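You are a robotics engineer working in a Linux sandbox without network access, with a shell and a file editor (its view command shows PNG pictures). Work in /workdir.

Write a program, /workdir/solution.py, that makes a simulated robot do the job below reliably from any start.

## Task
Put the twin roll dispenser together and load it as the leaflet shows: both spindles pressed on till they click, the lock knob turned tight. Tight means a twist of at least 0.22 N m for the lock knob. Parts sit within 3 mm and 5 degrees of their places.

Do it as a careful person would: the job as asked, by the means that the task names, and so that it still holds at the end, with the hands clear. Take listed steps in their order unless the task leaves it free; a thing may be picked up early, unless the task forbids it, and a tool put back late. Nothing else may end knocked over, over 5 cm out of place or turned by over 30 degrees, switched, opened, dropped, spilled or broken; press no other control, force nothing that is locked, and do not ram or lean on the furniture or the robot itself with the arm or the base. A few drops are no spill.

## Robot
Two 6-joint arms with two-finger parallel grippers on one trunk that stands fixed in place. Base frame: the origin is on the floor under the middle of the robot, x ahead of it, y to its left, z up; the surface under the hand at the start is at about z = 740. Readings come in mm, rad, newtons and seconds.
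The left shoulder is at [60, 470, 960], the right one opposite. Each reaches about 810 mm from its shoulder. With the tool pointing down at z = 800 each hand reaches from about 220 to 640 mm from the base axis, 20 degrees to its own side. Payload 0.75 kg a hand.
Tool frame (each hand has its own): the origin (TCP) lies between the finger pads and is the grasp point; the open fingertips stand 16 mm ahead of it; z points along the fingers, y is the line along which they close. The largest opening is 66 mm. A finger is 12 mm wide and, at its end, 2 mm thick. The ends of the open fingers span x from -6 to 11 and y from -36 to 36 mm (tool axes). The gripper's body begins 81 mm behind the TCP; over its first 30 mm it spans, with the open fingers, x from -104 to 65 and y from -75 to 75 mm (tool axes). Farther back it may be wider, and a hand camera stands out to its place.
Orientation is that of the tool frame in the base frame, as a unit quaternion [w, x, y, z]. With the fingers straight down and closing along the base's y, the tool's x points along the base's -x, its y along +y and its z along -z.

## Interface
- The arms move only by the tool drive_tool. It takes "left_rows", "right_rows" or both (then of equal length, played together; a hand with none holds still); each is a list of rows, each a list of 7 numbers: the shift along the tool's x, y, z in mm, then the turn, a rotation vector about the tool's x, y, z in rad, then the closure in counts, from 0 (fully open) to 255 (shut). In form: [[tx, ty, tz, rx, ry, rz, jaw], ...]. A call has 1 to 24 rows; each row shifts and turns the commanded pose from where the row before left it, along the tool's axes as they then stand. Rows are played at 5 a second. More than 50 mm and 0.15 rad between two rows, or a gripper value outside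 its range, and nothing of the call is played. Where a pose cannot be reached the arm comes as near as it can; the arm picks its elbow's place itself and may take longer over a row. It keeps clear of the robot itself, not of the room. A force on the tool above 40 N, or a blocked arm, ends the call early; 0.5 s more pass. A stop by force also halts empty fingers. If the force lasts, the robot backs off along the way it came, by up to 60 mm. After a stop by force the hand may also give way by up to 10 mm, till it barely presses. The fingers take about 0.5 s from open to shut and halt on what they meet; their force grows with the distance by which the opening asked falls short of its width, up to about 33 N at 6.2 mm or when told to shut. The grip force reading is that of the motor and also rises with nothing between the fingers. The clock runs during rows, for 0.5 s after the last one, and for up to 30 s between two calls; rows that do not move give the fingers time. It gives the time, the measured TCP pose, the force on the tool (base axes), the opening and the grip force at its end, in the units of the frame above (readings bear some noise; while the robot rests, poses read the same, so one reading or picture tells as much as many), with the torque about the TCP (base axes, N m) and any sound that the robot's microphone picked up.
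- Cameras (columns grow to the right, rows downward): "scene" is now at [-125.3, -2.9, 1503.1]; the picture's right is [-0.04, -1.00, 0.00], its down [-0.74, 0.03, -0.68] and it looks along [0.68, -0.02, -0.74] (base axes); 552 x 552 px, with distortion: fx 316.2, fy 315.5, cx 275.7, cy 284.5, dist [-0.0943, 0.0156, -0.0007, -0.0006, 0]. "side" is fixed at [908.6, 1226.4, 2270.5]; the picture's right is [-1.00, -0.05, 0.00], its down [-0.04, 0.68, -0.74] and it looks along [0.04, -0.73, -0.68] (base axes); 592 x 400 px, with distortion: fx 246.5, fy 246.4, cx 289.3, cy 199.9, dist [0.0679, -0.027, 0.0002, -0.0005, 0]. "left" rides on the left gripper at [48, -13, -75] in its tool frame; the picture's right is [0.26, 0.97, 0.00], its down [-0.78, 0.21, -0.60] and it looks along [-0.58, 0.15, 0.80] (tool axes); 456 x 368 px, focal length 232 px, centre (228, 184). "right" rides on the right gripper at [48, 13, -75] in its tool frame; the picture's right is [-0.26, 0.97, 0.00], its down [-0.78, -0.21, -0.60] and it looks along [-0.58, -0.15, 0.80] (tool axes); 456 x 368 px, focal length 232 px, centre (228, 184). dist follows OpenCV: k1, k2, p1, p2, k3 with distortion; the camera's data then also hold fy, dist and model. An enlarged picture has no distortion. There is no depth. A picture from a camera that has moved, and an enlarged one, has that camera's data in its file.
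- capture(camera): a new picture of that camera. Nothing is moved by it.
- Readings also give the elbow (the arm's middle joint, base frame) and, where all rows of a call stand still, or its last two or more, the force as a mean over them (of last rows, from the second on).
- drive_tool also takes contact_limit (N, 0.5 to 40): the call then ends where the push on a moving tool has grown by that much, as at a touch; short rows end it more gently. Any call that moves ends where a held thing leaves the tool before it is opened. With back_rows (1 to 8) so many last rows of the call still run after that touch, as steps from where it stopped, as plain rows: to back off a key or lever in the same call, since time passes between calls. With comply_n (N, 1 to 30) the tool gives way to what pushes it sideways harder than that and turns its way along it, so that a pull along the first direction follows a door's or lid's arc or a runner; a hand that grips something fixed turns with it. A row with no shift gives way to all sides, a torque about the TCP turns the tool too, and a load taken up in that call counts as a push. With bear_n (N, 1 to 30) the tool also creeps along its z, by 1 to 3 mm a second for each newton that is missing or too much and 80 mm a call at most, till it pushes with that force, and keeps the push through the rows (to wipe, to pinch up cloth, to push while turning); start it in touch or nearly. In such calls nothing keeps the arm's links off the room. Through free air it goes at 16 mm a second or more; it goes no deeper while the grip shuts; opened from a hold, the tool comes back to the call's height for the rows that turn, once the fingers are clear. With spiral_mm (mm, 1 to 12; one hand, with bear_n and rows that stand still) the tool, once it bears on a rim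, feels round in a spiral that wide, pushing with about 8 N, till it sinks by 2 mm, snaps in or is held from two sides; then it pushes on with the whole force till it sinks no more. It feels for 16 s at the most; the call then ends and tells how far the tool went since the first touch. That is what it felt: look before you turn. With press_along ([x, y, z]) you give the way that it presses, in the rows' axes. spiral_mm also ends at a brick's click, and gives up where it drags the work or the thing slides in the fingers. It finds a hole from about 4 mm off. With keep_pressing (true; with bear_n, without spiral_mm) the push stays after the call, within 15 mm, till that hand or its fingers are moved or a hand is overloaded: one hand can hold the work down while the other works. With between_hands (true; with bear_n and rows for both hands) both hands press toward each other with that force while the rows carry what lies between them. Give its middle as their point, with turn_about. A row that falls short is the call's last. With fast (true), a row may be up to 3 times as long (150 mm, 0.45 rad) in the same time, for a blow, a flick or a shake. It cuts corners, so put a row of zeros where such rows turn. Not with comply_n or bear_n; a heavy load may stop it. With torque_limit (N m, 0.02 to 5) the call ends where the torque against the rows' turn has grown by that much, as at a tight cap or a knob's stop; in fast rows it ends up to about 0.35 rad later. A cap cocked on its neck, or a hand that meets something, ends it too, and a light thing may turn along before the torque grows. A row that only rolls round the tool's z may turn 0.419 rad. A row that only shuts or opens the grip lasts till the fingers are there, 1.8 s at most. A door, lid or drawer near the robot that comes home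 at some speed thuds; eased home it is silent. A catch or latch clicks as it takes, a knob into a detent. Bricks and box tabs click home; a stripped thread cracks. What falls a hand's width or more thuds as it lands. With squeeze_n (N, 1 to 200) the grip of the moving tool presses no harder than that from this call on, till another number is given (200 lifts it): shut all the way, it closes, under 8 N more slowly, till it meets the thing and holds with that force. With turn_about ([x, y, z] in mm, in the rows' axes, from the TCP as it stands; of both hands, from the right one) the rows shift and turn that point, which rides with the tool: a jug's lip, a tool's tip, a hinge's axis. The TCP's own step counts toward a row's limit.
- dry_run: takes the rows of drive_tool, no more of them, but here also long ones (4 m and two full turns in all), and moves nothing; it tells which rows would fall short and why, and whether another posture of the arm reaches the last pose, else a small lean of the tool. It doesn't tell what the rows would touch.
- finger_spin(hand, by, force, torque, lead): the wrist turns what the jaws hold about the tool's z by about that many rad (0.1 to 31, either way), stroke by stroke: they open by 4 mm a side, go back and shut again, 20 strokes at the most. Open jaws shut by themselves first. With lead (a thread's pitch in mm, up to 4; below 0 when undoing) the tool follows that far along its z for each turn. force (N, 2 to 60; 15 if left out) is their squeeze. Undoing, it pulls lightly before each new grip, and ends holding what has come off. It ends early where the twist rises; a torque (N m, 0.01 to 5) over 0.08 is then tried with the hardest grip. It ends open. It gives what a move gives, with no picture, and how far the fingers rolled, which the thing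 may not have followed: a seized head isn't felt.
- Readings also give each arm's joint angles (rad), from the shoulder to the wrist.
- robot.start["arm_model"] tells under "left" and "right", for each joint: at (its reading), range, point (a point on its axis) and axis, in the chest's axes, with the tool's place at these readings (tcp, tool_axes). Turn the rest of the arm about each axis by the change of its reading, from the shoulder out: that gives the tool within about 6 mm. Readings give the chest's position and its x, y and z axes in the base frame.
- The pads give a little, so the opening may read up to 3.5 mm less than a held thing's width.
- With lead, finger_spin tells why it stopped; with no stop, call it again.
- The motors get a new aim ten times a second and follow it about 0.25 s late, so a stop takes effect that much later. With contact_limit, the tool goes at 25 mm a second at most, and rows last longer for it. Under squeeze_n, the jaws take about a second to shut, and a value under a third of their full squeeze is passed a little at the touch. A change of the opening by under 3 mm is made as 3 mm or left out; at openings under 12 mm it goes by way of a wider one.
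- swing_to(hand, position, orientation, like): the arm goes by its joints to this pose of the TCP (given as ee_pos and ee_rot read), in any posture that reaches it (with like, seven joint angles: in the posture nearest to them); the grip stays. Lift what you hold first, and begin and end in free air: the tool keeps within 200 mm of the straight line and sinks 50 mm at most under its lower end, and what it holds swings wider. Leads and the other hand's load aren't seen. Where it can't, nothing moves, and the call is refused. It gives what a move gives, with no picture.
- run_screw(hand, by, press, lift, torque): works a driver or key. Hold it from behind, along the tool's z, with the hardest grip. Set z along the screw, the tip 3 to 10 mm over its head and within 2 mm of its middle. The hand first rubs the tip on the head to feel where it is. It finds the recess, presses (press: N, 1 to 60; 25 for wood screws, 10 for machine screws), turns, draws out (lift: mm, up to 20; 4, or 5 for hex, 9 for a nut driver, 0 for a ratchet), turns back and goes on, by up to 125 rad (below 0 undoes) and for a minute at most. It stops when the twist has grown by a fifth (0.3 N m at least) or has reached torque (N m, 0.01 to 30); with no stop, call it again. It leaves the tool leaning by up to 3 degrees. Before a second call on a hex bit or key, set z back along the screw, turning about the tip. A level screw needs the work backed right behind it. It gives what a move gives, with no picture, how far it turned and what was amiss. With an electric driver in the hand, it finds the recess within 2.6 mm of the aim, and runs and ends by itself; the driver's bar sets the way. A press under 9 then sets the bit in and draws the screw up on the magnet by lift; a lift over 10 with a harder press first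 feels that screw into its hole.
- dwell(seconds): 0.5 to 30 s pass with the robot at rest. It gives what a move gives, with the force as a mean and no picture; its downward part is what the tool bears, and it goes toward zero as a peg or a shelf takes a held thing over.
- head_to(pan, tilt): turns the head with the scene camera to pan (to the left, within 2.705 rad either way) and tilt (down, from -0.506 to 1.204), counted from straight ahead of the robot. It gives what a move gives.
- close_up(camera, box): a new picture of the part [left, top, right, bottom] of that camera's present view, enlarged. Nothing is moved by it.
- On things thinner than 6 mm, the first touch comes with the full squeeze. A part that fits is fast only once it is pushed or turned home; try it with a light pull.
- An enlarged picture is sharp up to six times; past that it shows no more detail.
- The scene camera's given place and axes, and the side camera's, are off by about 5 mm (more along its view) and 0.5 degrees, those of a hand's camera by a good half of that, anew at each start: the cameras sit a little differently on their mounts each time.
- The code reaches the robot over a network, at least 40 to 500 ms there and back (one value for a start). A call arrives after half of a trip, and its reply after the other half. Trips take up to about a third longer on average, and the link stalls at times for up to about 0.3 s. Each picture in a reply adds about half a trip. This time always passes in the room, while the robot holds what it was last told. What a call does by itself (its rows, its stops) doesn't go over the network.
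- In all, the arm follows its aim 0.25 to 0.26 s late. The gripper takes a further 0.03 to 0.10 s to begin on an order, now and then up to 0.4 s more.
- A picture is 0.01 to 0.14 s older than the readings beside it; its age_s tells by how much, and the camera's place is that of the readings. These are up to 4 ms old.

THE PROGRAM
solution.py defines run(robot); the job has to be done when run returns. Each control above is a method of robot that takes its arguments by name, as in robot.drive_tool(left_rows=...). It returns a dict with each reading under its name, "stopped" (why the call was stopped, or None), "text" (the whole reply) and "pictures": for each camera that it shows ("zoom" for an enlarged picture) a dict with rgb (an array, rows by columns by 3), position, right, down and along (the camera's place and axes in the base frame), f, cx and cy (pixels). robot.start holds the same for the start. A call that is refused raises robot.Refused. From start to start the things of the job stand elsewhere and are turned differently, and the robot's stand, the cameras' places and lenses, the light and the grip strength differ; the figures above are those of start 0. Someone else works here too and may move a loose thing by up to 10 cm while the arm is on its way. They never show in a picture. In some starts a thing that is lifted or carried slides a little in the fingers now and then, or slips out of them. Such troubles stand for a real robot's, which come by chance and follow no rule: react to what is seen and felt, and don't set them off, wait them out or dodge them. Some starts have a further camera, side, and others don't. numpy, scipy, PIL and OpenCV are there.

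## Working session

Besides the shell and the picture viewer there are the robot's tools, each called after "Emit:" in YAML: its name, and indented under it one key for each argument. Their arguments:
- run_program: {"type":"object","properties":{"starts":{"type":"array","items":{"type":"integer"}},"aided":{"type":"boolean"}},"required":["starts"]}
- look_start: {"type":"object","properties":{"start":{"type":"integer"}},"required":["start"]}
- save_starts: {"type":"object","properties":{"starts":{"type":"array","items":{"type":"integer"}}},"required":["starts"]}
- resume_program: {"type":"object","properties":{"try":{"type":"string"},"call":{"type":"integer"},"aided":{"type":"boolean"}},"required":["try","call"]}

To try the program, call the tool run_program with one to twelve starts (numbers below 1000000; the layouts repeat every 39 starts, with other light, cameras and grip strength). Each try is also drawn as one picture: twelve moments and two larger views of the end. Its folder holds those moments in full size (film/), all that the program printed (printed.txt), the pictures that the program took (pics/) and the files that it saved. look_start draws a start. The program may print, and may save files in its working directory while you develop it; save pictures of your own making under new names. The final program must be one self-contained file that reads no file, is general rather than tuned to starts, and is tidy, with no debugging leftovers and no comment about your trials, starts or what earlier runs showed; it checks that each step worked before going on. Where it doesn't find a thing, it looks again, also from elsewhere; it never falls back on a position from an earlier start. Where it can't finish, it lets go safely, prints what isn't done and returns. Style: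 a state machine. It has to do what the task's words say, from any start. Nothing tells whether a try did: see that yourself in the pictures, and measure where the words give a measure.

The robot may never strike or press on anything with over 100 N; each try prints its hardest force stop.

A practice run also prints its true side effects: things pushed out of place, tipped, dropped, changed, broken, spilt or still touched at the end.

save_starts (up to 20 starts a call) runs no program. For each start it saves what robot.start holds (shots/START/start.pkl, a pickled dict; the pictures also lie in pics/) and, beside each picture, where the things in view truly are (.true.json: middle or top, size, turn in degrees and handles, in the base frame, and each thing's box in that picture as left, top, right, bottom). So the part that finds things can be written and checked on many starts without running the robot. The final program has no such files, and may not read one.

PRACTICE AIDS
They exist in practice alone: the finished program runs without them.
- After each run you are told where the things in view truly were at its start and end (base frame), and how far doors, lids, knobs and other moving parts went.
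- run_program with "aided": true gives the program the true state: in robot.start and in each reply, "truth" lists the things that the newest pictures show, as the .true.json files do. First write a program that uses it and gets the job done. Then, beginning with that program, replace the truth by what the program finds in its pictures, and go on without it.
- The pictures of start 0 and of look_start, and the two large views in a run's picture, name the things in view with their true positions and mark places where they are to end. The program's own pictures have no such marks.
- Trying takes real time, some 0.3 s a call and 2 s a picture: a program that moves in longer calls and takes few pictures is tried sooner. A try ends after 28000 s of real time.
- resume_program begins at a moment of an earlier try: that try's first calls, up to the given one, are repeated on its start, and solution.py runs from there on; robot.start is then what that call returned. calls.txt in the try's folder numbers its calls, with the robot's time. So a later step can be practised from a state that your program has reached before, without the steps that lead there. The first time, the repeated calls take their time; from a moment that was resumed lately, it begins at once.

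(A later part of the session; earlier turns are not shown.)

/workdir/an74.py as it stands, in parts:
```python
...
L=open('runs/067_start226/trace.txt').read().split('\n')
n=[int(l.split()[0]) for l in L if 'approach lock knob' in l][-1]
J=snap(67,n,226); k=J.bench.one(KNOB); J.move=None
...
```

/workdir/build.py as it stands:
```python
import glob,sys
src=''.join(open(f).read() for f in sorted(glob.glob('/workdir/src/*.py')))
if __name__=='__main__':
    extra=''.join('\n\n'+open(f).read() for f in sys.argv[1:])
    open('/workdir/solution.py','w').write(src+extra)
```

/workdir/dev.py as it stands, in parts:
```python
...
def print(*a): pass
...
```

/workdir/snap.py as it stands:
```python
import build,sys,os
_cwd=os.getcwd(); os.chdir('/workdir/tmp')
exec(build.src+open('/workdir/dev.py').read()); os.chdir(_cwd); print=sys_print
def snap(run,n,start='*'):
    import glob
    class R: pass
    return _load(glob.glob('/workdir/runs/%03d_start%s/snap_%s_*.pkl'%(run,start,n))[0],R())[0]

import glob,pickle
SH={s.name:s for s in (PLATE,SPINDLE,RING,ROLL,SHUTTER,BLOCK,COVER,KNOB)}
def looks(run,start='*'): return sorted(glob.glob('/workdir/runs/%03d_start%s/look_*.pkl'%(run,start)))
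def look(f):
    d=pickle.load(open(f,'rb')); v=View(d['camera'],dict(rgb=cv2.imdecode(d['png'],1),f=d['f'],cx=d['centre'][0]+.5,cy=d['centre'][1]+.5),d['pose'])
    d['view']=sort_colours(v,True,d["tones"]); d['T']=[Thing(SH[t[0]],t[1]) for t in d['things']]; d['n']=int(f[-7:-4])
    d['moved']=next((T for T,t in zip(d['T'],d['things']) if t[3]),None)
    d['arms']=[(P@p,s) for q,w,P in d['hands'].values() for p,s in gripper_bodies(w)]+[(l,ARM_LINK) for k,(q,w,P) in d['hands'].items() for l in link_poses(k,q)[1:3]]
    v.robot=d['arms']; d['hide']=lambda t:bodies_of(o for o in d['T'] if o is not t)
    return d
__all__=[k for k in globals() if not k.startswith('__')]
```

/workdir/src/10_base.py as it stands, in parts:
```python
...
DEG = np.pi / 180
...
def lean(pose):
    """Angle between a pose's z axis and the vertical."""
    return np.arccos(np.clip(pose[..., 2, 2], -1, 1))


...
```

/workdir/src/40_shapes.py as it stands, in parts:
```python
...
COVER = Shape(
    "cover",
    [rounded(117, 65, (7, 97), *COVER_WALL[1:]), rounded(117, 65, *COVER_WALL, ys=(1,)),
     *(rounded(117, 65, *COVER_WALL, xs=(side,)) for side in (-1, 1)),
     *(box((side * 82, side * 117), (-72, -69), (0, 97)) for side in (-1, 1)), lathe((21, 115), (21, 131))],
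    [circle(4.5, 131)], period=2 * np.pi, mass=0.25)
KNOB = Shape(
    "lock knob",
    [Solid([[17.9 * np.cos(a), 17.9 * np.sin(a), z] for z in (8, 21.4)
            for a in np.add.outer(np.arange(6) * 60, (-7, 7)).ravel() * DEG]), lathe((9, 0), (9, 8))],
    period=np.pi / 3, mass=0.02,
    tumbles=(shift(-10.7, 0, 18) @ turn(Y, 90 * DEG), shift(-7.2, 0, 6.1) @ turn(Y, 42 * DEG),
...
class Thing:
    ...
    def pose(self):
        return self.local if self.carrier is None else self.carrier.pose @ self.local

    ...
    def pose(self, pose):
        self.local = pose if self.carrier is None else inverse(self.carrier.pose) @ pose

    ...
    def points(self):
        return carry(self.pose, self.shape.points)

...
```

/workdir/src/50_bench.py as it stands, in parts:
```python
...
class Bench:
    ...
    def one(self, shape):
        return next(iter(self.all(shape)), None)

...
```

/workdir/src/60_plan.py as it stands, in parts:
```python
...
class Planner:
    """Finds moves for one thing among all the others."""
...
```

Emit:
run_program:
  starts: [253,254,255,256,257,258,259,260,261,262,263,264]
  aided: true

```text
start 253: the program ran to its end; ended at 1577 s after 740 calls; force stops 0; side effects: none; picture: runs/070_start253/film.png
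truly, at the start (base frame, mm): back plate middle [548.0, -13.0, 811.0], turned -94.0 degrees; dispenser cover middle [517.0, -440.0, 805.0], turned 66.0 degrees; shutter middle [466.0, -234.0, 793.0], turned -94.0 degrees; brake ring middle [324.0, 261.0, 745.0], turned 156.0 degrees; pink toilet roll middle [625.0, 227.0, 789.0], turned 95.0 degrees; brake ring middle [455.0, 195.0, 745.0], turned -88.0 degrees; pink toilet roll middle [457.0, 420.0, 789.0], turned 107.0 degrees; lock knob middle [572.0, -217.0, 751.0], turned 136.0 degrees; roll spindle middle [363.0, -71.0, 758.0], turned -105.0 degrees; roll spindle middle [382.0, 117.0, 758.0], turned 19.0 degrees; slotted block middle [466.0, -234.0, 754.0], turned -94.0 degrees
truly, at the end (base frame, mm): back plate middle [415.0, -29.0, 811.0], turned -74.0 degrees; dispenser cover middle [415.0, -29.0, 809.0], turned -74.0 degrees; shutter middle [369.0, -89.0, 789.0], turned -74.0 degrees; brake ring middle [432.0, -90.0, 749.0], turned -84.0 degrees; pink toilet roll middle [399.0, 31.0, 803.0], turned 125.0 degrees; brake ring middle [398.0, 32.0, 749.0], turned 18.0 degrees; pink toilet roll middle [432.0, -88.0, 803.0], turned 122.0 degrees; lock knob middle [415.0, -29.0, 886.0], turned 179.0 degrees; roll spindle middle [433.0, -89.0, 796.0], turned -110.0 degrees; roll spindle middle [398.0, 32.0, 796.0], turned 135.0 degrees
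TROUBLE injected drop
TROUBLE injected drop
TROUBLE injected drop
end 740 calls 1575s sim 1393s real seated 9

start 254: the program ran to its end; ended at 1324 s after 647 calls; force stops 0; side effects: none; picture: runs/070_start254/film.png
truly, at the start (base frame, mm): back plate middle [511.0, -123.0, 811.0], turned -77.0 degrees; dispenser cover middle [518.0, -461.0, 805.0], turned 107.0 degrees; shutter middle [361.0, -355.0, 793.0], turned -90.0 degrees; brake ring middle [335.0, 243.0, 745.0], turned 111.0 degrees; pink toilet roll middle [318.0, -56.0, 789.0], turned 171.0 degrees; brake ring middle [551.0, 102.0, 745.0], turned 121.0 degrees; pink toilet roll middle [612.0, 290.0, 789.0], turned 178.0 degrees; lock knob middle [277.0, -245.0, 751.0], turned -54.0 degrees; roll spindle middle [440.0, 144.0, 758.0], turned -138.0 degrees; roll spindle middle [641.0, 188.0, 758.0], turned 2.0 degrees; slotted block middle [361.0, -355.0, 754.0], turned -90.0 degrees
truly, at the end (base frame, mm): back plate middle [376.0, -42.0, 811.0], turned -118.0 degrees; dispenser cover middle [377.0, -42.0, 809.0], turned -118.0 degrees; shutter middle [301.0, -53.0, 789.0], turned -118.0 degrees; brake ring middle [406.0, 14.0, 749.0], turned -68.0 degrees; pink toilet roll middle [349.0, -98.0, 803.0], turned -80.0 degrees; brake ring middle [346.0, -98.0, 749.0], turned 153.0 degrees; pink toilet roll middle [404.0, 13.0, 803.0], turned 91.0 degrees; lock knob middle [338.0, -108.0, 870.0], turned 77.0 degrees; roll spindle middle [347.0, -98.0, 796.0], turned -174.0 degrees; roll spindle middle [406.0, 14.0, 796.0], turned -20.0 degrees
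TROUBLE there is no way to fit the lock knob
TROUBLE there is no way to fit the lock knob
TROUBLE there is no way to fit the lock knob
TROUBLE there is no way to fit the lock knob
end 647 calls 1285s sim 1206s real seated 8

start 255: the program ran to its end; ended at 1522 s after 683 calls; force stops 0; side effects: none; picture: runs/070_start255/film.png
truly, at the start (base frame, mm): back plate middle [469.0, -53.0, 811.0], turned -95.0 degrees; dispenser cover middle [576.0, -412.0, 805.0], turned 150.0 degrees; shutter middle [355.0, -336.0, 793.0], turned -78.0 degrees; brake ring middle [299.0, 17.0, 745.0], turned -75.0 degrees; pink toilet roll middle [489.0, 199.0, 789.0], turned -90.0 degrees; brake ring middle [449.0, 373.0, 745.0], turned -79.0 degrees; pink toilet roll middle [629.0, 300.0, 789.0], turned 5.0 degrees; lock knob middle [267.0, -330.0, 751.0], turned 71.0 degrees; roll spindle middle [616.0, -104.0, 758.0], turned -45.0 degrees; roll spindle middle [366.0, 187.0, 758.0], turned -170.0 degrees; slotted block middle [355.0, -336.0, 754.0], turned -78.0 degrees
truly, at the end (base frame, mm): back plate middle [341.0, -28.0, 811.0], turned -85.0 degrees; dispenser cover middle [342.0, -27.0, 809.0], turned -85.0 degrees; shutter middle [284.0, -79.0, 789.0], turned -85.0 degrees; brake ring middle [347.0, -92.0, 749.0], turned 125.0 degrees; pink toilet roll middle [346.0, -89.0, 803.0], turned -130.0 degrees; brake ring middle [336.0, 34.0, 749.0], turned -119.0 degrees; pink toilet roll middle [339.0, 35.0, 803.0], turned 11.0 degrees; lock knob middle [348.0, -102.0, 870.0], turned -101.0 degrees; roll spindle middle [346.0, -91.0, 796.0], turned -143.0 degrees; roll spindle middle [336.0, 35.0, 796.0], turned 27.0 degrees
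TROUBLE there is no way to fit the lock knob
TROUBLE there is no way to fit the lock knob
TROUBLE there is no way to fit the lock knob
TROUBLE there is no way to fit the lock knob
end 683 calls 1469s sim 1288s real seated 8

start 256: the program ran to its end; ended at 1251 s after 685 calls; force stops 0; side effects: none; picture: runs/070_start256/film.png
truly, at the start (base frame, mm): back plate middle [569.0, -138.0, 811.0], turned 87.0 degrees; dispenser cover middle [575.0, -592.0, 805.0], turned 117.0 degrees; shutter middle [374.0, -367.0, 793.0], turned -118.0 degrees; brake ring middle [433.0, 158.0, 745.0], turned -82.0 degrees; pink toilet roll middle [620.0, 107.0, 789.0], turned -85.0 degrees; brake ring middle [463.0, 58.0, 745.0], turned -131.0 degrees; pink toilet roll middle [627.0, 270.0, 789.0], turned 47.0 degrees; lock knob middle [588.0, -310.0, 751.0], turned -104.0 degrees; roll spindle middle [375.0, -198.0, 758.0], turned 62.0 degrees; roll spindle middle [350.0, -92.0, 758.0], turned -30.0 degrees; slotted block middle [374.0, -367.0, 754.0], turned -118.0 degrees
truly, at the end (base frame, mm): back plate middle [411.0, -77.0, 811.0], turned -103.0 degrees; dispenser cover middle [410.0, -78.0, 809.0], turned -103.0 degrees; shutter middle [341.0, -109.0, 789.0], turned -103.0 degrees; brake ring middle [397.0, -139.0, 749.0], turned -35.0 degrees; pink toilet roll middle [398.0, -140.0, 803.0], turned 2.0 degrees; brake ring middle [425.0, -16.0, 749.0], turned -98.0 degrees; pink toilet roll middle [422.0, -17.0, 803.0], turned -84.0 degrees; lock knob middle [393.0, -151.0, 870.0], turned -43.0 degrees; roll spindle middle [397.0, -139.0, 796.0], turned -58.0 degrees; roll spindle middle [424.0, -16.0, 796.0], turned 18.0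 degrees
TROUBLE there is no way to fit the lock knob
TROUBLE there is no way to fit the lock knob
TROUBLE there is no way to fit the lock knob
TROUBLE there is no way to fit the lock knob
end 685 calls 1221s sim 1184s real seated 8

start 257: the program ran to its end; ended at 1719 s after 846 calls; force stops 0; side effects: none; picture: runs/070_start257/film.png
truly, at the start (base frame, mm): back plate middle [527.0, -20.0, 811.0], turned 177.0 degrees; dispenser cover middle [525.0, -262.0, 805.0], turned 119.0 degrees; shutter middle [331.0, -174.0, 793.0], turned -79.0 degrees; brake ring middle [466.0, 115.0, 745.0], turned 83.0 degrees; pink toilet roll middle [505.0, 226.0, 789.0], turned 166.0 degrees; brake ring middle [389.0, 271.0, 745.0], turned -110.0 degrees; pink toilet roll middle [577.0, 373.0, 789.0], turned 156.0 degrees; lock knob middle [330.0, -361.0, 751.0], turned -180.0 degrees; roll spindle middle [364.0, 164.0, 758.0], turned -151.0 degrees; roll spindle middle [311.0, 7.0, 758.0], turned 161.0 degrees; slotted block middle [331.0, -174.0, 754.0], turned -79.0 degrees
truly, at the end (base frame, mm): back plate middle [467.0, -568.0, 811.0], turned -105.0 degrees; dispenser cover middle [467.0, -567.0, 809.0], turned -105.0 degrees; shutter middle [396.0, -596.0, 789.0], turned -105.0 degrees; brake ring middle [451.0, -628.0, 749.0], turned 22.0 degrees; pink toilet roll middle [482.0, -509.0, 803.0], turned -31.0 degrees; brake ring middle [484.0, -507.0, 749.0], turned -109.0 degrees; pink toilet roll middle [452.0, -628.0, 803.0], turned -13.0 degrees; lock knob middle [467.0, -568.0, 886.0], turned 165.0 degrees; roll spindle middle [484.0, -507.0, 796.0], turned 136.0 degrees
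TROUBLE injected drop
TROUBLE injected drop
TROUBLE injected drop
end 846 calls 1717s sim 1530s real seated 9

start 258: the program ran to its end; ended at 1692 s after 867 calls; force stops 1, the hardest at 40 N; side effects: none; picture: runs/070_start258/film.png
truly, at the start (base frame, mm): back plate middle [524.0, -126.0, 811.0], turned -86.0 degrees; dispenser cover middle [552.0, -465.0, 805.0], turned 70.0 degrees; shutter middle [318.0, -263.0, 793.0], turned -75.0 degrees; brake ring middle [281.0, 150.0, 745.0], turned 35.0 degrees; pink toilet roll middle [534.0, 94.0, 789.0], turned -79.0 degrees; brake ring middle [358.0, 54.0, 745.0], turned 71.0 degrees; pink toilet roll middle [392.0, 354.0, 789.0], turned -36.0 degrees; lock knob middle [385.0, -400.0, 751.0], turned -27.0 degrees; roll spindle middle [374.0, 177.0, 758.0], turned 82.0 degrees; roll spindle middle [640.0, 394.0, 758.0], turned 100.0 degrees; slotted block middle [318.0, -263.0, 754.0], turned -75.0 degrees
truly, at the end (base frame, mm): back plate middle [392.0, -48.0, 811.0], turned -177.0 degrees; dispenser cover middle [392.0, -48.0, 809.0], turned -177.0 degrees; shutter middle [343.0, 12.0, 789.0], turned 3.0 degrees; brake ring middle [455.0, -45.0, 749.0], turned -173.0 degrees; pink toilet roll middle [329.0, -51.0, 803.0], turned 179.0 degrees; brake ring middle [329.0, -51.0, 749.0], turned 120.0 degrees; pink toilet roll middle [454.0, -44.0, 803.0], turned 39.0 degrees; lock knob middle [392.0, -48.0, 886.0], turned -145.0 degrees; roll spindle middle [455.0, -45.0, 796.0], turned 30.0 degrees; roll spindle middle [329.0, -51.0, 796.0], turned 123.0 degrees
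TROUBLE injected drop
TROUBLE injected drop
TROUBLE injected drop
end 867 calls 1690s sim 1523s real seated 9

start 259: the program ran to its end; ended at 1653 s after 811 calls; force stops 0; side effects: none; picture: runs/070_start259/film.png
truly, at the start (base frame, mm): back plate middle [371.0, -175.0, 811.0], turned 7.0 degrees; dispenser cover middle [552.0, -532.0, 805.0], turned 106.0 degrees; shutter middle [333.0, -370.0, 793.0], turned -120.0 degrees; brake ring middle [505.0, -5.0, 745.0], turned -119.0 degrees; pink toilet roll middle [359.0, 143.0, 789.0], turned -79.0 degrees; brake ring middle [228.0, 22.0, 745.0], turned 138.0 degrees; pink toilet roll middle [645.0, 301.0, 789.0], turned -26.0 degrees; lock knob middle [271.0, -489.0, 751.0], turned 88.0 degrees; roll spindle middle [335.0, 18.0, 758.0], turned -41.0 degrees; roll spindle middle [505.0, 271.0, 758.0], turned 23.0 degrees; slotted block middle [333.0, -370.0, 754.0], turned -120.0 degrees; dispenser leaflet middle [720.0, -72.0, 873.0], turned -106.0 degrees
truly, at the end (base frame, mm): back plate middle [330.0, 18.0, 811.0], turned -93.0 degrees; dispenser cover middle [331.0, 18.0, 809.0], turned -93.0 degrees; shutter middle [267.0, -25.0, 789.0], turned 87.0 degrees; brake ring middle [327.0, -45.0, 749.0], turned -16.0 degrees; pink toilet roll middle [332.0, 82.0, 803.0], turned -137.0 degrees; brake ring middle [333.0, 81.0, 749.0], turned -180.0 degrees; pink toilet roll middle [329.0, -46.0, 803.0], turned -74.0 degrees; lock knob middle [330.0, 18.0, 886.0], turned 71.0 degrees; roll spindle middle [333.0, 81.0, 796.0], turned 29.0 degrees; roll spindle middle [327.0, -45.0, 796.0], turned 157.0 degrees; slotted block middle [332.0, -370.0, 754.0], turned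 -120.0 degrees
TROUBLE injected drop
TROUBLE injected drop
TROUBLE injected drop
end 811 calls 1651s sim 1476s real seated 9

start 260: the program ran to its end; ended at 1543 s after 778 calls; force stops 0; side effects: none; picture: runs/070_start260/film.png
truly, at the start (base frame, mm): back plate middle [442.0, -33.0, 811.0], turned -176.0 degrees; dispenser cover middle [567.0, -362.0, 805.0], turned -22.0 degrees; shutter middle [294.0, -207.0, 793.0], turned -76.0 degrees; brake ring middle [371.0, 420.0, 745.0], turned 135.0 degrees; pink toilet roll middle [503.0, 170.0, 789.0], turned 25.0 degrees; brake ring middle [288.0, 188.0, 745.0], turned -45.0 degrees; pink toilet roll middle [549.0, 493.0, 789.0], turned -44.0 degrees; lock knob middle [278.0, -389.0, 751.0], turned 134.0 degrees; roll spindle middle [374.0, 167.0, 758.0], turned -111.0 degrees; roll spindle middle [662.0, 283.0, 758.0], turned -10.0 degrees; slotted block middle [294.0, -207.0, 754.0], turned -76.0 degrees
truly, at the end (base frame, mm): back plate middle [361.0, 6.0, 811.0], turned -107.0 degrees; dispenser cover middle [360.0, 6.0, 809.0], turned -107.0 degrees; shutter middle [288.0, -20.0, 789.0], turned -106.0 degrees; brake ring middle [378.0, 67.0, 749.0], turned 89.0 degrees; pink toilet roll middle [343.0, -52.0, 803.0], turned 109.0 degrees; brake ring middle [342.0, -54.0, 749.0], turned -122.0 degrees; pink toilet roll middle [378.0, 69.0, 803.0], turned -123.0 degrees; lock knob middle [361.0, 6.0, 886.0], turned 129.0 degrees; roll spindle middle [342.0, -55.0, 796.0], turned -28.0 degrees; roll spindle middle [379.0, 66.0, 796.0], turned -114.0 degrees
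TROUBLE the right hand was stopped: stopped in row 8 (right hand): the held thing left the tool; the commanded pose is now the measured one
TROUBLE injected drop
TROUBLE injected drop
TROUBLE injected drop
end 778 calls 1542s sim 1350s real seated 9

start 261: the program ran to its end; ended at 1805 s after 873 calls; force stops 0; side effects: none; picture: runs/070_start261/film.png
truly, at the start (base frame, mm): back plate middle [459.0, -49.0, 811.0], turned -107.0 degrees; dispenser cover middle [649.0, -397.0, 805.0], turned -167.0 degrees; shutter middle [434.0, -288.0, 793.0], turned -69.0 degrees; brake ring middle [384.0, 374.0, 745.0], turned 25.0 degrees; pink toilet roll middle [476.0, 184.0, 789.0], turned -172.0 degrees; brake ring middle [619.0, 199.0, 745.0], turned 174.0 degrees; pink toilet roll middle [610.0, 357.0, 789.0], turned -30.0 degrees; lock knob middle [301.0, -391.0, 751.0], turned 178.0 degrees; roll spindle middle [289.0, -5.0, 758.0], turned -130.0 degrees; roll spindle middle [276.0, 143.0, 758.0], turned -125.0 degrees; slotted block middle [434.0, -288.0, 754.0], turned -69.0 degrees
truly, at the end (base frame, mm): back plate middle [346.0, -21.0, 811.0], turned -98.0 degrees; dispenser cover middle [346.0, -21.0, 809.0], turned -98.0 degrees; shutter middle [279.0, -58.0, 789.0], turned -98.0 degrees; brake ring middle [354.0, 41.0, 749.0], turned -103.0 degrees; pink toilet roll middle [340.0, -84.0, 803.0], turned 122.0 degrees; brake ring middle [338.0, -83.0, 749.0], turned -134.0 degrees; pink toilet roll middle [356.0, 40.0, 803.0], turned -23.0 degrees; lock knob middle [346.0, -21.0, 886.0], turned -169.0 degrees; roll spindle middle [338.0, -83.0, 796.0], turned -143.0 degrees; roll spindle middle [354.0, 42.0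, 796.0], turned 11.0 degrees
TROUBLE the spindle is no longer where it was
TROUBLE injected drop
TROUBLE injected drop
TROUBLE injected drop
end 873 calls 1803s sim 1534s real seated 9

start 262: the program ran to its end; ended at 2178 s after 1124 calls; force stops 0; side effects: none; picture: runs/070_start262/film.png
truly, at the start (base frame, mm): back plate middle [478.0, -27.0, 811.0], turned 166.0 degrees; dispenser cover middle [479.0, -290.0, 805.0], turned -95.0 degrees; shutter middle [311.0, -246.0, 793.0], turned -90.0 degrees; brake ring middle [310.0, 151.0, 745.0], turned -152.0 degrees; pink toilet roll middle [514.0, 186.0, 789.0], turned -77.0 degrees; brake ring middle [283.0, 443.0, 745.0], turned 99.0 degrees; pink toilet roll middle [682.0, 378.0, 789.0], turned 112.0 degrees; lock knob middle [633.0, -239.0, 751.0], turned -101.0 degrees; roll spindle middle [518.0, 320.0, 758.0], turned -33.0 degrees; roll spindle middle [369.0, 338.0, 758.0], turned -173.0 degrees; slotted block middle [311.0, -246.0, 754.0], turned -90.0 degrees
truly, at the end (base frame, mm): back plate middle [399.0, -50.0, 811.0], turned -173.0 degrees; dispenser cover middle [400.0, -50.0, 809.0], turned -173.0 degrees; shutter middle [346.0, 8.0, 789.0], turned 7.0 degrees; brake ring middle [462.0, -42.0, 749.0], turned -145.0 degrees; pink toilet roll middle [462.0, -43.0, 803.0], turned -165.0 degrees; brake ring middle [336.0, -58.0, 749.0], turned -61.0 degrees; pink toilet roll middle [335.0, -59.0, 803.0], turned -134.0 degrees; lock knob middle [399.0, -50.0, 886.0], turned -58.0 degrees; roll spindle middle [336.0, -58.0, 796.0], turned 161.0 degrees; roll spindle middle [462.0, -42.0, 796.0], turned 85.0 degrees
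TROUBLE injected drop
TROUBLE the lock knob does not catch the thread
TROUBLE the lock knob does not catch the thread
TROUBLE the lock knob does not catch the thread
end 1124 calls 2178s sim 1917s real seated 9

start 263: the program ran to its end; ended at 1497 s after 760 calls; force stops 0; side effects: none; picture: runs/070_start263/film.png
truly, at the start (base frame, mm): back plate middle [515.0, -49.0, 811.0], turned 89.0 degrees; dispenser cover middle [588.0, -405.0, 805.0], turned -15.0 degrees; shutter middle [388.0, -337.0, 793.0], turned -107.0 degrees; brake ring middle [331.0, 55.0, 745.0], turned 132.0 degrees; pink toilet roll middle [512.0, 214.0, 789.0], turned 20.0 degrees; brake ring middle [287.0, 356.0, 745.0], turned 105.0 degrees; pink toilet roll middle [649.0, 403.0, 789.0], turned -22.0 degrees; lock knob middle [425.0, -237.0, 751.0], turned 146.0 degrees; roll spindle middle [437.0, 387.0, 758.0], turned 125.0 degrees; roll spindle middle [309.0, 183.0, 758.0], turned -112.0 degrees; slotted block middle [388.0, -337.0, 754.0], turned -107.0 degrees
truly, at the end (base frame, mm): back plate middle [359.0, -22.0, 811.0], turned -81.0 degrees; dispenser cover middle [359.0, -22.0, 809.0], turned -81.0 degrees; shutter middle [305.0, -77.0, 789.0], turned 99.0 degrees; brake ring middle [369.0, -85.0, 749.0], turned 51.0 degrees; pink toilet roll middle [371.0, -84.0, 803.0], turned -151.0 degrees; brake ring middle [349.0, 40.0, 749.0], turned 99.0 degrees; pink toilet roll middle [348.0, 39.0, 803.0], turned -161.0 degrees; lock knob middle [359.0, -22.0, 886.0], turned -47.0 degrees; roll spindle middle [349.0, 40.0, 796.0], turned 9.0 degrees; roll spindle middle [369.0, -84.0, 796.0], turned -51.0 degrees
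TROUBLE injected drop
TROUBLE injected drop
TROUBLE injected drop
end 760 calls 1496s sim 1384s real seated 9

start 264: the program ran to its end; ended at 1573 s after 738 calls; force stops 0; side effects: none; picture: runs/070_start264/film.png
truly, at the start (base frame, mm): back plate middle [544.0, -135.0, 811.0], turned -78.0 degrees; dispenser cover middle [541.0, -506.0, 805.0], turned 90.0 degrees; shutter middle [338.0, -298.0, 793.0], turned -73.0 degrees; brake ring middle [375.0, 321.0, 745.0], turned -79.0 degrees; pink toilet roll middle [509.0, 163.0, 789.0], turned 87.0 degrees; brake ring middle [366.0, 229.0, 745.0], turned -143.0 degrees; pink toilet roll middle [590.0, 333.0, 789.0], turned 3.0 degrees; lock knob middle [378.0, -391.0, 751.0], turned -14.0 degrees; roll spindle middle [387.0, 74.0, 758.0], turned 139.0 degrees; roll spindle middle [385.0, -156.0, 758.0], turned -116.0 degrees; slotted block middle [338.0, -298.0, 754.0], turned -73.0 degrees
truly, at the end (base frame, mm): back plate middle [394.0, -41.0, 811.0], turned -89.0 degrees; dispenser cover middle [394.0, -41.0, 809.0], turned -89.0 degrees; shutter middle [333.0, -87.0, 789.0], turned -89.0 degrees; brake ring middle [394.0, -104.0, 749.0], turned 11.0 degrees; pink toilet roll middle [396.0, -103.0, 803.0], turned 71.0 degrees; brake ring middle [393.0, 22.0, 749.0], turned -142.0 degrees; pink toilet roll middle [395.0, 21.0, 803.0], turned 46.0 degrees; lock knob middle [394.0, -41.0, 886.0], turned 62.0 degrees; roll spindle middle [393.0, 22.0, 796.0], turned 99.0 degrees; roll spindle middle [395.0, -104.0, 796.0], turned -30.0 degrees
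TROUBLE the roll is no longer where it was
TROUBLE injected drop
TROUBLE injected drop
TROUBLE injected drop
end 738 calls 1571s sim 1412s real seated 9
```

```bash
cd /workdir; for d in runs/070_start*; do echo "== ${d: -3}"; sed -n '/INJECT 1/,$p' $d/trace.txt | grep -E "INJECT|approach|TROUBLE|search|   !" | grep -v -E "torque against|injected|no way" | cut -c1-125 | sed 's/lock knob //; s/approach //' | head -22; done
```

```text
== 253
INJECT 1 [ 590. -442.  890.] ([567.0, -474.0, 754.0], 42)
537 1126s right seat cost 1.1 pitch 0->0 rise 0
541 1140s right seat cost 1.3 pitch 42->2 rise 0
INJECT 2 [ 438. -104.  891.] ([432.0, -107.0, 870.0], 0)
567 1201s right seat cost 1.1 pitch 2->0 rise 0
571 1216s right seat cost 0.7 pitch 39->1 rise 0
   ! 585  heard: thud
INJECT 3 [ 480. -439.  855.] ([461.0, -473.0, 751.0], 0)
595 1275s right spot [ 525.  -439.3] cost 2.1 pitch 39->50 rise 0
599 1288s right seat cost 1.1 pitch 0->0 rise 0
   ! 712 stopped in row 7 (right hand): the torque grew by the amount asked; the commanded pose is now the measured one stopp
== 254
INJECT 1 [ 554. -629.  853.] ([542.0, -660.0, 751.0], 0)
585 1231s right seat cost 0.0 pitch 0->0 rise 0
INJECT 2 [ 338. -113.  918.] ([338.0, -108.0, 870.0], 0)
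== 255
INJECT 1 [ 518. -586.  838.] ([553.0, -565.0, 751.0], 180)
544 1230s right spot [ 420. -540.] cost 1.0 pitch 0->0 rise 0
568 1287s right spot [ 435.  -550.7] cost 1.9 pitch 39->50 rise 0
594 1351s right spot [ 435. -495.] cost 5.1 pitch 42->50 rise 0
620 1415s right seat cost 0.0 pitch 0->0 rise 0
INJECT 2 [ 352. -101.  920.] ([348.0, -102.0, 870.0], 0)
== 256
INJECT 1 [ 574. -632.  892.] ([538.0, -611.0, 751.0], 0)
623 1173s right seat cost 0.0 pitch 0->0 rise 0
INJECT 2 [ 390. -150.  896.] ([393.0, -151.0, 870.0], 0)
== 257
INJECT 1 [ 455. -160.  877.] ([489.0, -134.0, 751.0], 180)
553 1046s right spot [ 435. -165.] cost 1.1 pitch 0->0 rise 0
575 1102s right spot [ 440.73 -114.65] cost 2.6 pitch 39->50 rise 0
599 1158s right spot [ 435. -270.] cost 5.5 pitch 42->50 rise 0
624 1217s right seat cost 0.0 pitch 0->0 rise 0
INJECT 2 [ 446. -643.  886.] ([447.0, -640.0, 870.0], 0)
646 1261s search
670 1351s right spot [ 440.73 -114.65] cost 2.6 pitch 40->50 rise 0
674 1359s right seat cost 0.0 pitch 1->0 rise 0
   ! 687  heard: thud
INJECT 3 [ 454. -193.  879.] ([443.0, -143.0, 758.0], 90)
698 1417s right spot [ 435. -270.] cost 6.6 pitch 42->50 rise 0
726 1484s right seat cost 0.0 pitch 0->0 rise 0
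   ! 823 stopped in row 7 (right hand): the torque grew by the amount asked; the commanded pose is now the measured one stopp
== 258
INJECT 1 [ 464. -464.  835.] ([493.0, -468.0, 751.0], 0)
596 1126s right spot [ 495.  -439.3] cost 3.8 pitch 39->50 rise 0
600 1140s right seat cost 0.0 pitch 0->0 rise 0
INJECT 2 [321. -54. 916.] ([320.0, -53.0, 870.0], 0)
624 1190s right seat cost 0.0 pitch 2->0 rise 0
629 1206s right spot [ 435. -465.] cost 5.1 pitch 40->48 rise 0
634 1223s right seat cost 0.0 pitch 1->0 rise 0
637 1230s right seat cost 0.6 pitch 39->0 rise 0
641 1240s right seat cost 0.0 pitch 1->0 rise 0
645 1250s right seat cost 0.6 pitch 39->0 rise 0
649 1259s right seat cost 0.0 pitch 1->0 rise 0
653 1268s right seat cost 0.6 pitch 40->0 rise 0
657 1278s right seat cost 0.0 pitch 1->0 rise 0
661 1288s right seat cost 0.6 pitch 39->0 rise 0
665 1297s right seat cost 0.0 pitch 0->0 rise 0
   ! 679  heard: thud
INJECT 3 [ 425. -470.  869.] ([458.0, -541.0, 751.0], 180)
689 1350s right spot [ 495.  -439.3] cost 2.1 pitch 39->50 rise 0
712 1401s right spot [ 420. -405.] cost 5.0 pitch 42->50 rise 0
735 1449s right seat cost 0.0 pitch 0->0 rise 0
   ! 841 stopped in row 12 (right hand): the torque grew by the amount asked; the commanded pose is now the measured one stop
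== 259
INJECT 1 [ 402. -594.  842.] ([416.0, -630.0, 751.0], 0)
576 1148s right spot [ 455.35 -429.27] cost 2.0 pitch 39->50 rise 0
580 1163s right seat cost 0.5 pitch 0->0 rise 0
INJECT 2 [327. -54. 895.] ([324.0, -54.0, 870.0], 0)
604 1214s right spot [ 420. -630.] cost 1.0 pitch 1->0 rise 0
609 1231s right seat cost 0.5 pitch 0->0 rise 0
INJECT 3 [ 384. -600.  844.] ([456.0, -656.0, 751.0], 180)
629 1273s right spot [ 435.  -520.7] cost 2.7 pitch 39->50 rise 0
652 1330s right spot [ 450. -405.] cost 5.6 pitch 40->50 rise 0
676 1384s right seat cost 0.5 pitch 0->0 rise 0
   ! 783 stopped in row 7 (right hand): the torque grew by the amount asked; the commanded pose is now the measured one stopp
== 260
INJECT 1 [ 458. -542.  852.] ([442.0, -522.0, 751.0], 0)
587 1146s right spot [ 470.35 -519.27] cost 2.1 pitch 39->50 rise 0
591 1157s right seat cost 0.3 pitch 0->0 rise 0
INJECT 2 [339. -68. 909.] ([340.0, -63.0, 870.0], 0)
615 1207s right spot [ 555. -480.] cost 1.0 pitch 0->0 rise 0
620 1224s right seat cost 0.3 pitch 0->0 rise 0
INJECT 3 [ 433. -481.  847.] ([455.0, -520.0, 751.0], 0)
643 1273s right spot [ 455.35 -474.27] cost 2.0 pitch 39->50 rise 0
647 1284s right seat cost 0.3 pitch 0->0 rise 0
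   ! 752 stopped in row 16 (right hand): the torque grew by the amount asked; the commanded pose is now the measured one stop
== 261
INJECT 1 [ 565. -357.  866.] ([577.0, -330.0, 751.0], 180)
533 1059s right spot [ 570. -390.] cost 1.0 pitch 0->0 rise 0
558 1121s right spot [ 465.  -565.7] cost 2.2 pitch 39->50 rise 0
582 1178s right spot [ 450. -525.] cost 5.1 pitch 42->50 rise 0
606 1232s right seat cost 0.0 pitch 0->0 rise 0
INJECT 2 [ 337. -100.  920.] ([337.0, -99.0, 870.0], 0)
633 1290s left spot [455.35 414.27] cost 2.1 pitch 40->50 rise 0
638 1310s right seat cost 0.0 pitch 1->0 rise 0
   ! 655  heard: thud
INJECT 3 [ 540. -383.  858.] ([517.0, -358.0, 751.0], 180)
665 1378s right spot [ 570. -390.] cost 1.0 pitch 0->0 rise 0
692 1444s right spot [ 465.  -565.7] cost 2.2 pitch 39->50 rise 0
716 1500s right spot [ 450. -525.] cost 5.1 pitch 42->50 rise 0
742 1557s right seat cost 0.0 pitch 0->0 rise 0
   ! 844 stopped in row 7 (right hand): the torque grew by the amount asked; the commanded pose is now the measured one stopp
== 262
INJECT 1 [ 459. -432.  841.] ([381.0, -468.0, 751.0], 180)
690 1310s right spot [ 470.35 -429.27] cost 1.9 pitch 39->50 rise 0
715 1365s right spot [ 420. -270.] cost 5.1 pitch 42->50 rise 0
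739 1419s right seat cost 0.0 pitch 0->0 rise 0
INJECT 2 [325. -48. 886.] ([327.0, -50.0, 870.0], 0)
762 1468s right seat cost 0.0 pitch 1->0 rise 0
767 1483s right seat cost 0.7 pitch 40->0 rise 0
772 1500s right seat cost 0.0 pitch 1->0 rise 0
INJECT 3 [ 501. -511.  860.] ([471.0, -488.0, 754.0], 42)
793 1543s right seat cost 0.0 pitch 0->0 rise 0
TROUBLE the does not catch the thread
TROUBLE the does not catch the thread
918 1789s right seat cost 0.1 pitch 0->0 rise 0
922 1800s right seat cost 0.7 pitch 42->2 rise 0
TROUBLE the does not catch the thread
994 1936s right seat cost 0.9 pitch 0->0 rise 0
   ! 1098 stopped in row 7 (right hand): the torque grew by the amount asked; the commanded pose is now the measured one stop
== 263
INJECT 1 [ 458. -526.  889.] ([483.0, -523.0, 758.0], 90)
532 1024s right seat cost 0.8 pitch 40->1 rise 0
536 1038s right spot [ 450. -450.] cost 5.1 pitch 42->50 rise 0
560 1091s right seat cost 0.0 pitch 0->0 rise 0
INJECT 2 [375. -99. 912.] ([371.0, -99.0, 870.0], 0)
584 1142s right seat cost 0.0 pitch 1->0 rise 0
589 1158s right spot [ 420. -555.] cost 5.0 pitch 40->48 rise 0
594 1174s right seat cost 0.4 pitch 40->1 rise 0
598 1186s right seat cost 0.0 pitch 0->0 rise 0
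   ! 613  heard: thud
INJECT 3 [ 422. -571.  852.] ([437.0, -565.0, 751.0], 0)
623 1241s right spot [ 450.  -550.7] cost 2.0 pitch 39->50 rise 0
627 1253s right seat cost 0.0 pitch 0->0 rise 0
   ! 734 stopped in row 6 (right hand): the torque grew by the amount asked; the commanded pose is now the measured one stopp
== 264
INJECT 1 [ 537. -414.  883.] ([569.0, -438.0, 751.0], 0)
550 1163s right seat cost 0.0 pitch 0->0 rise 0
INJECT 2 [ 392. -116.  902.] ([393.0, -113.0, 870.0], 0)
572 1216s right spot [ 570. -435.] cost 1.0 pitch 0->0 rise 0
576 1232s right seat cost 0.0 pitch 1->0 rise 0
   ! 589  heard: thud
INJECT 3 [ 531. -413.  892.] ([508.0, -424.0, 751.0], 0)
599 1289s right spot [ 485.35 -459.27] cost 4.4 pitch 39->50 rise 0
603 1304s right seat cost 0.0 pitch 0->0 rise 0
   ! 712 stopped in row 6 (right hand): the torque grew by the amount asked; the commanded pose is now the measured one stopp
```

```bash
cd /workdir && cat > an75.py <<'EOF'
from snap import *
for s in (254,255,256):
    fs=sorted(glob.glob('runs/070_start%d/snap_*_choose.pkl'%s),key=lambda f:int(f.split('_')[-2])); n=int(fs[-1].split('_')[-2])
    J=snap(70,'%d_choose'%n if 0 else n,s); k=J.bench.one(KNOB)
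    print(s,n,k.middle,'tilt',lean(k.pose)/DEG,'low',k.points[:,2].min(),'roof',J.bench.one(COVER).pose[2,3]+115,len(Planner(J.rig,J.bench,k).grips))
EOF
python3 an75.py; sed -n '/^793 /,/^994/p' runs/070_start262/trace.txt | grep -v -E "^ +[0-9]+ p[0-9]" | cut -c1-150 | head -50
```

```text
254 647 [ 343.32 -112.73  869.02] tilt 177.4448401329312 low 857.5668987475314 roof 859.0 0
255 683 [ 359.42 -102.58  868.66] tilt 176.67024881513694 low 856.9930794777442 roof 859.0 0
256 685 [ 398.76 -151.58  869.24] tilt 178.68844872665875 low 858.1336885203175 roof 859.0 0
793 1543s check
793 1543s choose
793 1543s approach lock knob right seat cost 0.0 pitch 0->0 rise 0
   fit lock knob ['r', 's'] 0.68 [-2.    3.07  0.  ] [ 0.    0.   -1.48]
   fit lock knob ['r', 's'] 0.68 [-2.    3.07  0.  ] [0.   0.   2.85]
   fit lock knob ['r', 's'] 0.55 [-0.56  3.28  0.  ] [ 0.    0.   -2.78]
   fit lock knob ['r', 's'] 0.54 [-6.88  2.41  0.  ] [-0.   -0.    5.15]
   fit lock knob ['r', 's'] 0.53 [-6.64  0.7   0.  ] [ -0.    -0.   -10.69]
   fit lock knob ['r', 's'] 0.54 [-4.37 -1.13  0.  ] [-0.  -0.   8.1]
   fit lock knob ['r', 's'] 0.46 [-1.58 -2.45  0.  ] [ 0.   0.  10.2]
   fit lock knob ['r', 's'] 0.48 [-1.38 -2.23  0.  ] [  0.    -0.   -15.09]
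   fit lock knob ['r', 's'] 0.48 [2.31 1.6  0.  ] [ 0.   -0.    5.75]
   fit lock knob ['r', 's'] 0.50 [1.71 3.45 0.  ] [0.   0.   7.27]
   fit lock knob ['r', 's'] 0.48 [1.35 3.56 0.  ] [ -0.   -0.  -14.5]
   fit lock knob ['r', 's'] 0.53 [-1.47  6.57  0.  ] [-0.   -0.    6.58]
   fit lock knob ['r', 's'] 0.49 [-3.67  5.68  0.  ] [ 0.   -0.   11.16]
   fit lock knob ['r', 's'] 0.53 [-3.96  5.61  0.  ] [  0.     0.   -15.49]
   fit lock knob ['r', 's'] 0.51 [-6.96  5.29  0.  ] [ 0.   -0.    2.29]
   fit lock knob ['r', 's'] 0.49 [-4.06  3.2   0.  ] [-0.   -0.   -7.46]
   fit lock knob ['r', 's'] 0.57 [-3.61  0.93  0.  ] [-0.    0.   11.76]
   fit lock knob ['r', 's'] 0.59 [-3.57 -0.25  0.  ] [-0.   -0.    2.69]
   fit lock knob ['r', 's'] 0.58 [-1.94  0.19  0.  ] [0.   0.   6.58]
   fit lock knob ['r', 's'] 0.58 [-0.12  0.82  0.  ] [0.   0.   7.53]
   fit lock knob ['r', 's'] 0.56 [-0.08  2.45  0.  ] [-0.   -0.   -7.04]
   fit lock knob ['r', 's'] 0.71 [0.13 3.08 0.  ] [-0.    0.   -4.68]
   fit lock knob ['r', 's'] 0.58 [0.85 4.04 0.  ] [ -0.    -0.   -14.42]
   fit lock knob ['r', 's'] 0.58 [-0.39  5.29  0.  ] [ 0.    0.   -3.05]
   fit lock knob ['r', 's'] 0.58 [-2.22  5.94  0.  ] [  0.     0.   -18.17]
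   fit lock knob ['r', 's'] 0.51 [-3.04  5.06  0.  ] [0.   0.   6.01]
   fit lock knob ['r', 's'] 0.51 [-4.06  3.8   0.  ] [-0.   -0.    1.07]
   fit lock knob ['r', 's'] 0.42 [-0.72  5.62  0.  ] [-0.    0.    0.06]
   fit lock knob ['r', 's'] 0.39 [-0.04  5.66  0.  ] [ -0.     0.   -11.24]
   fit lock knob ['r', 's'] 0.68 [-2.    3.07  0.  ] [ 0.    0.   -1.48]
797 1557s grip
    w 33.10
802 1567s transport
804 1577s align
   fit cover ['r', 's'] 0.85 [-0.48  0.01  0.  ] [ 0.    0.   -0.02]
   fit lock knob ['r', 's'] 0.62 [-0.92  0.72  2.65] [0.82 1.15 0.03]
   fit lock knob ['r', 's'] 0.62 [ 0.24 -0.03  1.32] [0.11 0.12 0.  ]
   fit lock knob ['r', 's'] 0.62 [-2.58  1.68  3.96] [1.05 1.45 0.03]
   fit lock knob ['r', 's'] 0.59 [ 1.09 -0.67  0.48] [-1.11 -1.51  0.01]
   fit lock knob ['r', 's'] 0.61 [-4.1   2.62  3.67] [5.29 7.22 0.09]
   fit lock knob ['r', 's'] 0.60 [-1.12  0.77 11.92] [2.26 3.1  0.08]
   fit lock knob ['r', 's'] 0.59 [-0.38  0.46 10.71] [3.38 4.61 0.04]
   fit lock knob ['r', 's'] 0.59 [-2.82  1.87 13.32] [1.75 2.44 0.02]
   fit lock knob ['r', 's'] 0.59 [ 1.09 -0.6  10.17] [-0.73 -1.03  0.01]
   fit lock knob ['r', 's'] 0.53 [-2.8   2.1  10.97] [-1.99 -2.68 -0.07]
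   fit cover ['r', 's'] 0.85 [-0.72 -0.52  0.  ] [ 0.    0.   -0.41]
   fit lock knob ['r', 's'] 0.60 [ 0.2  -0.05  0.18] [-0.32 -0.42  0.01]
```

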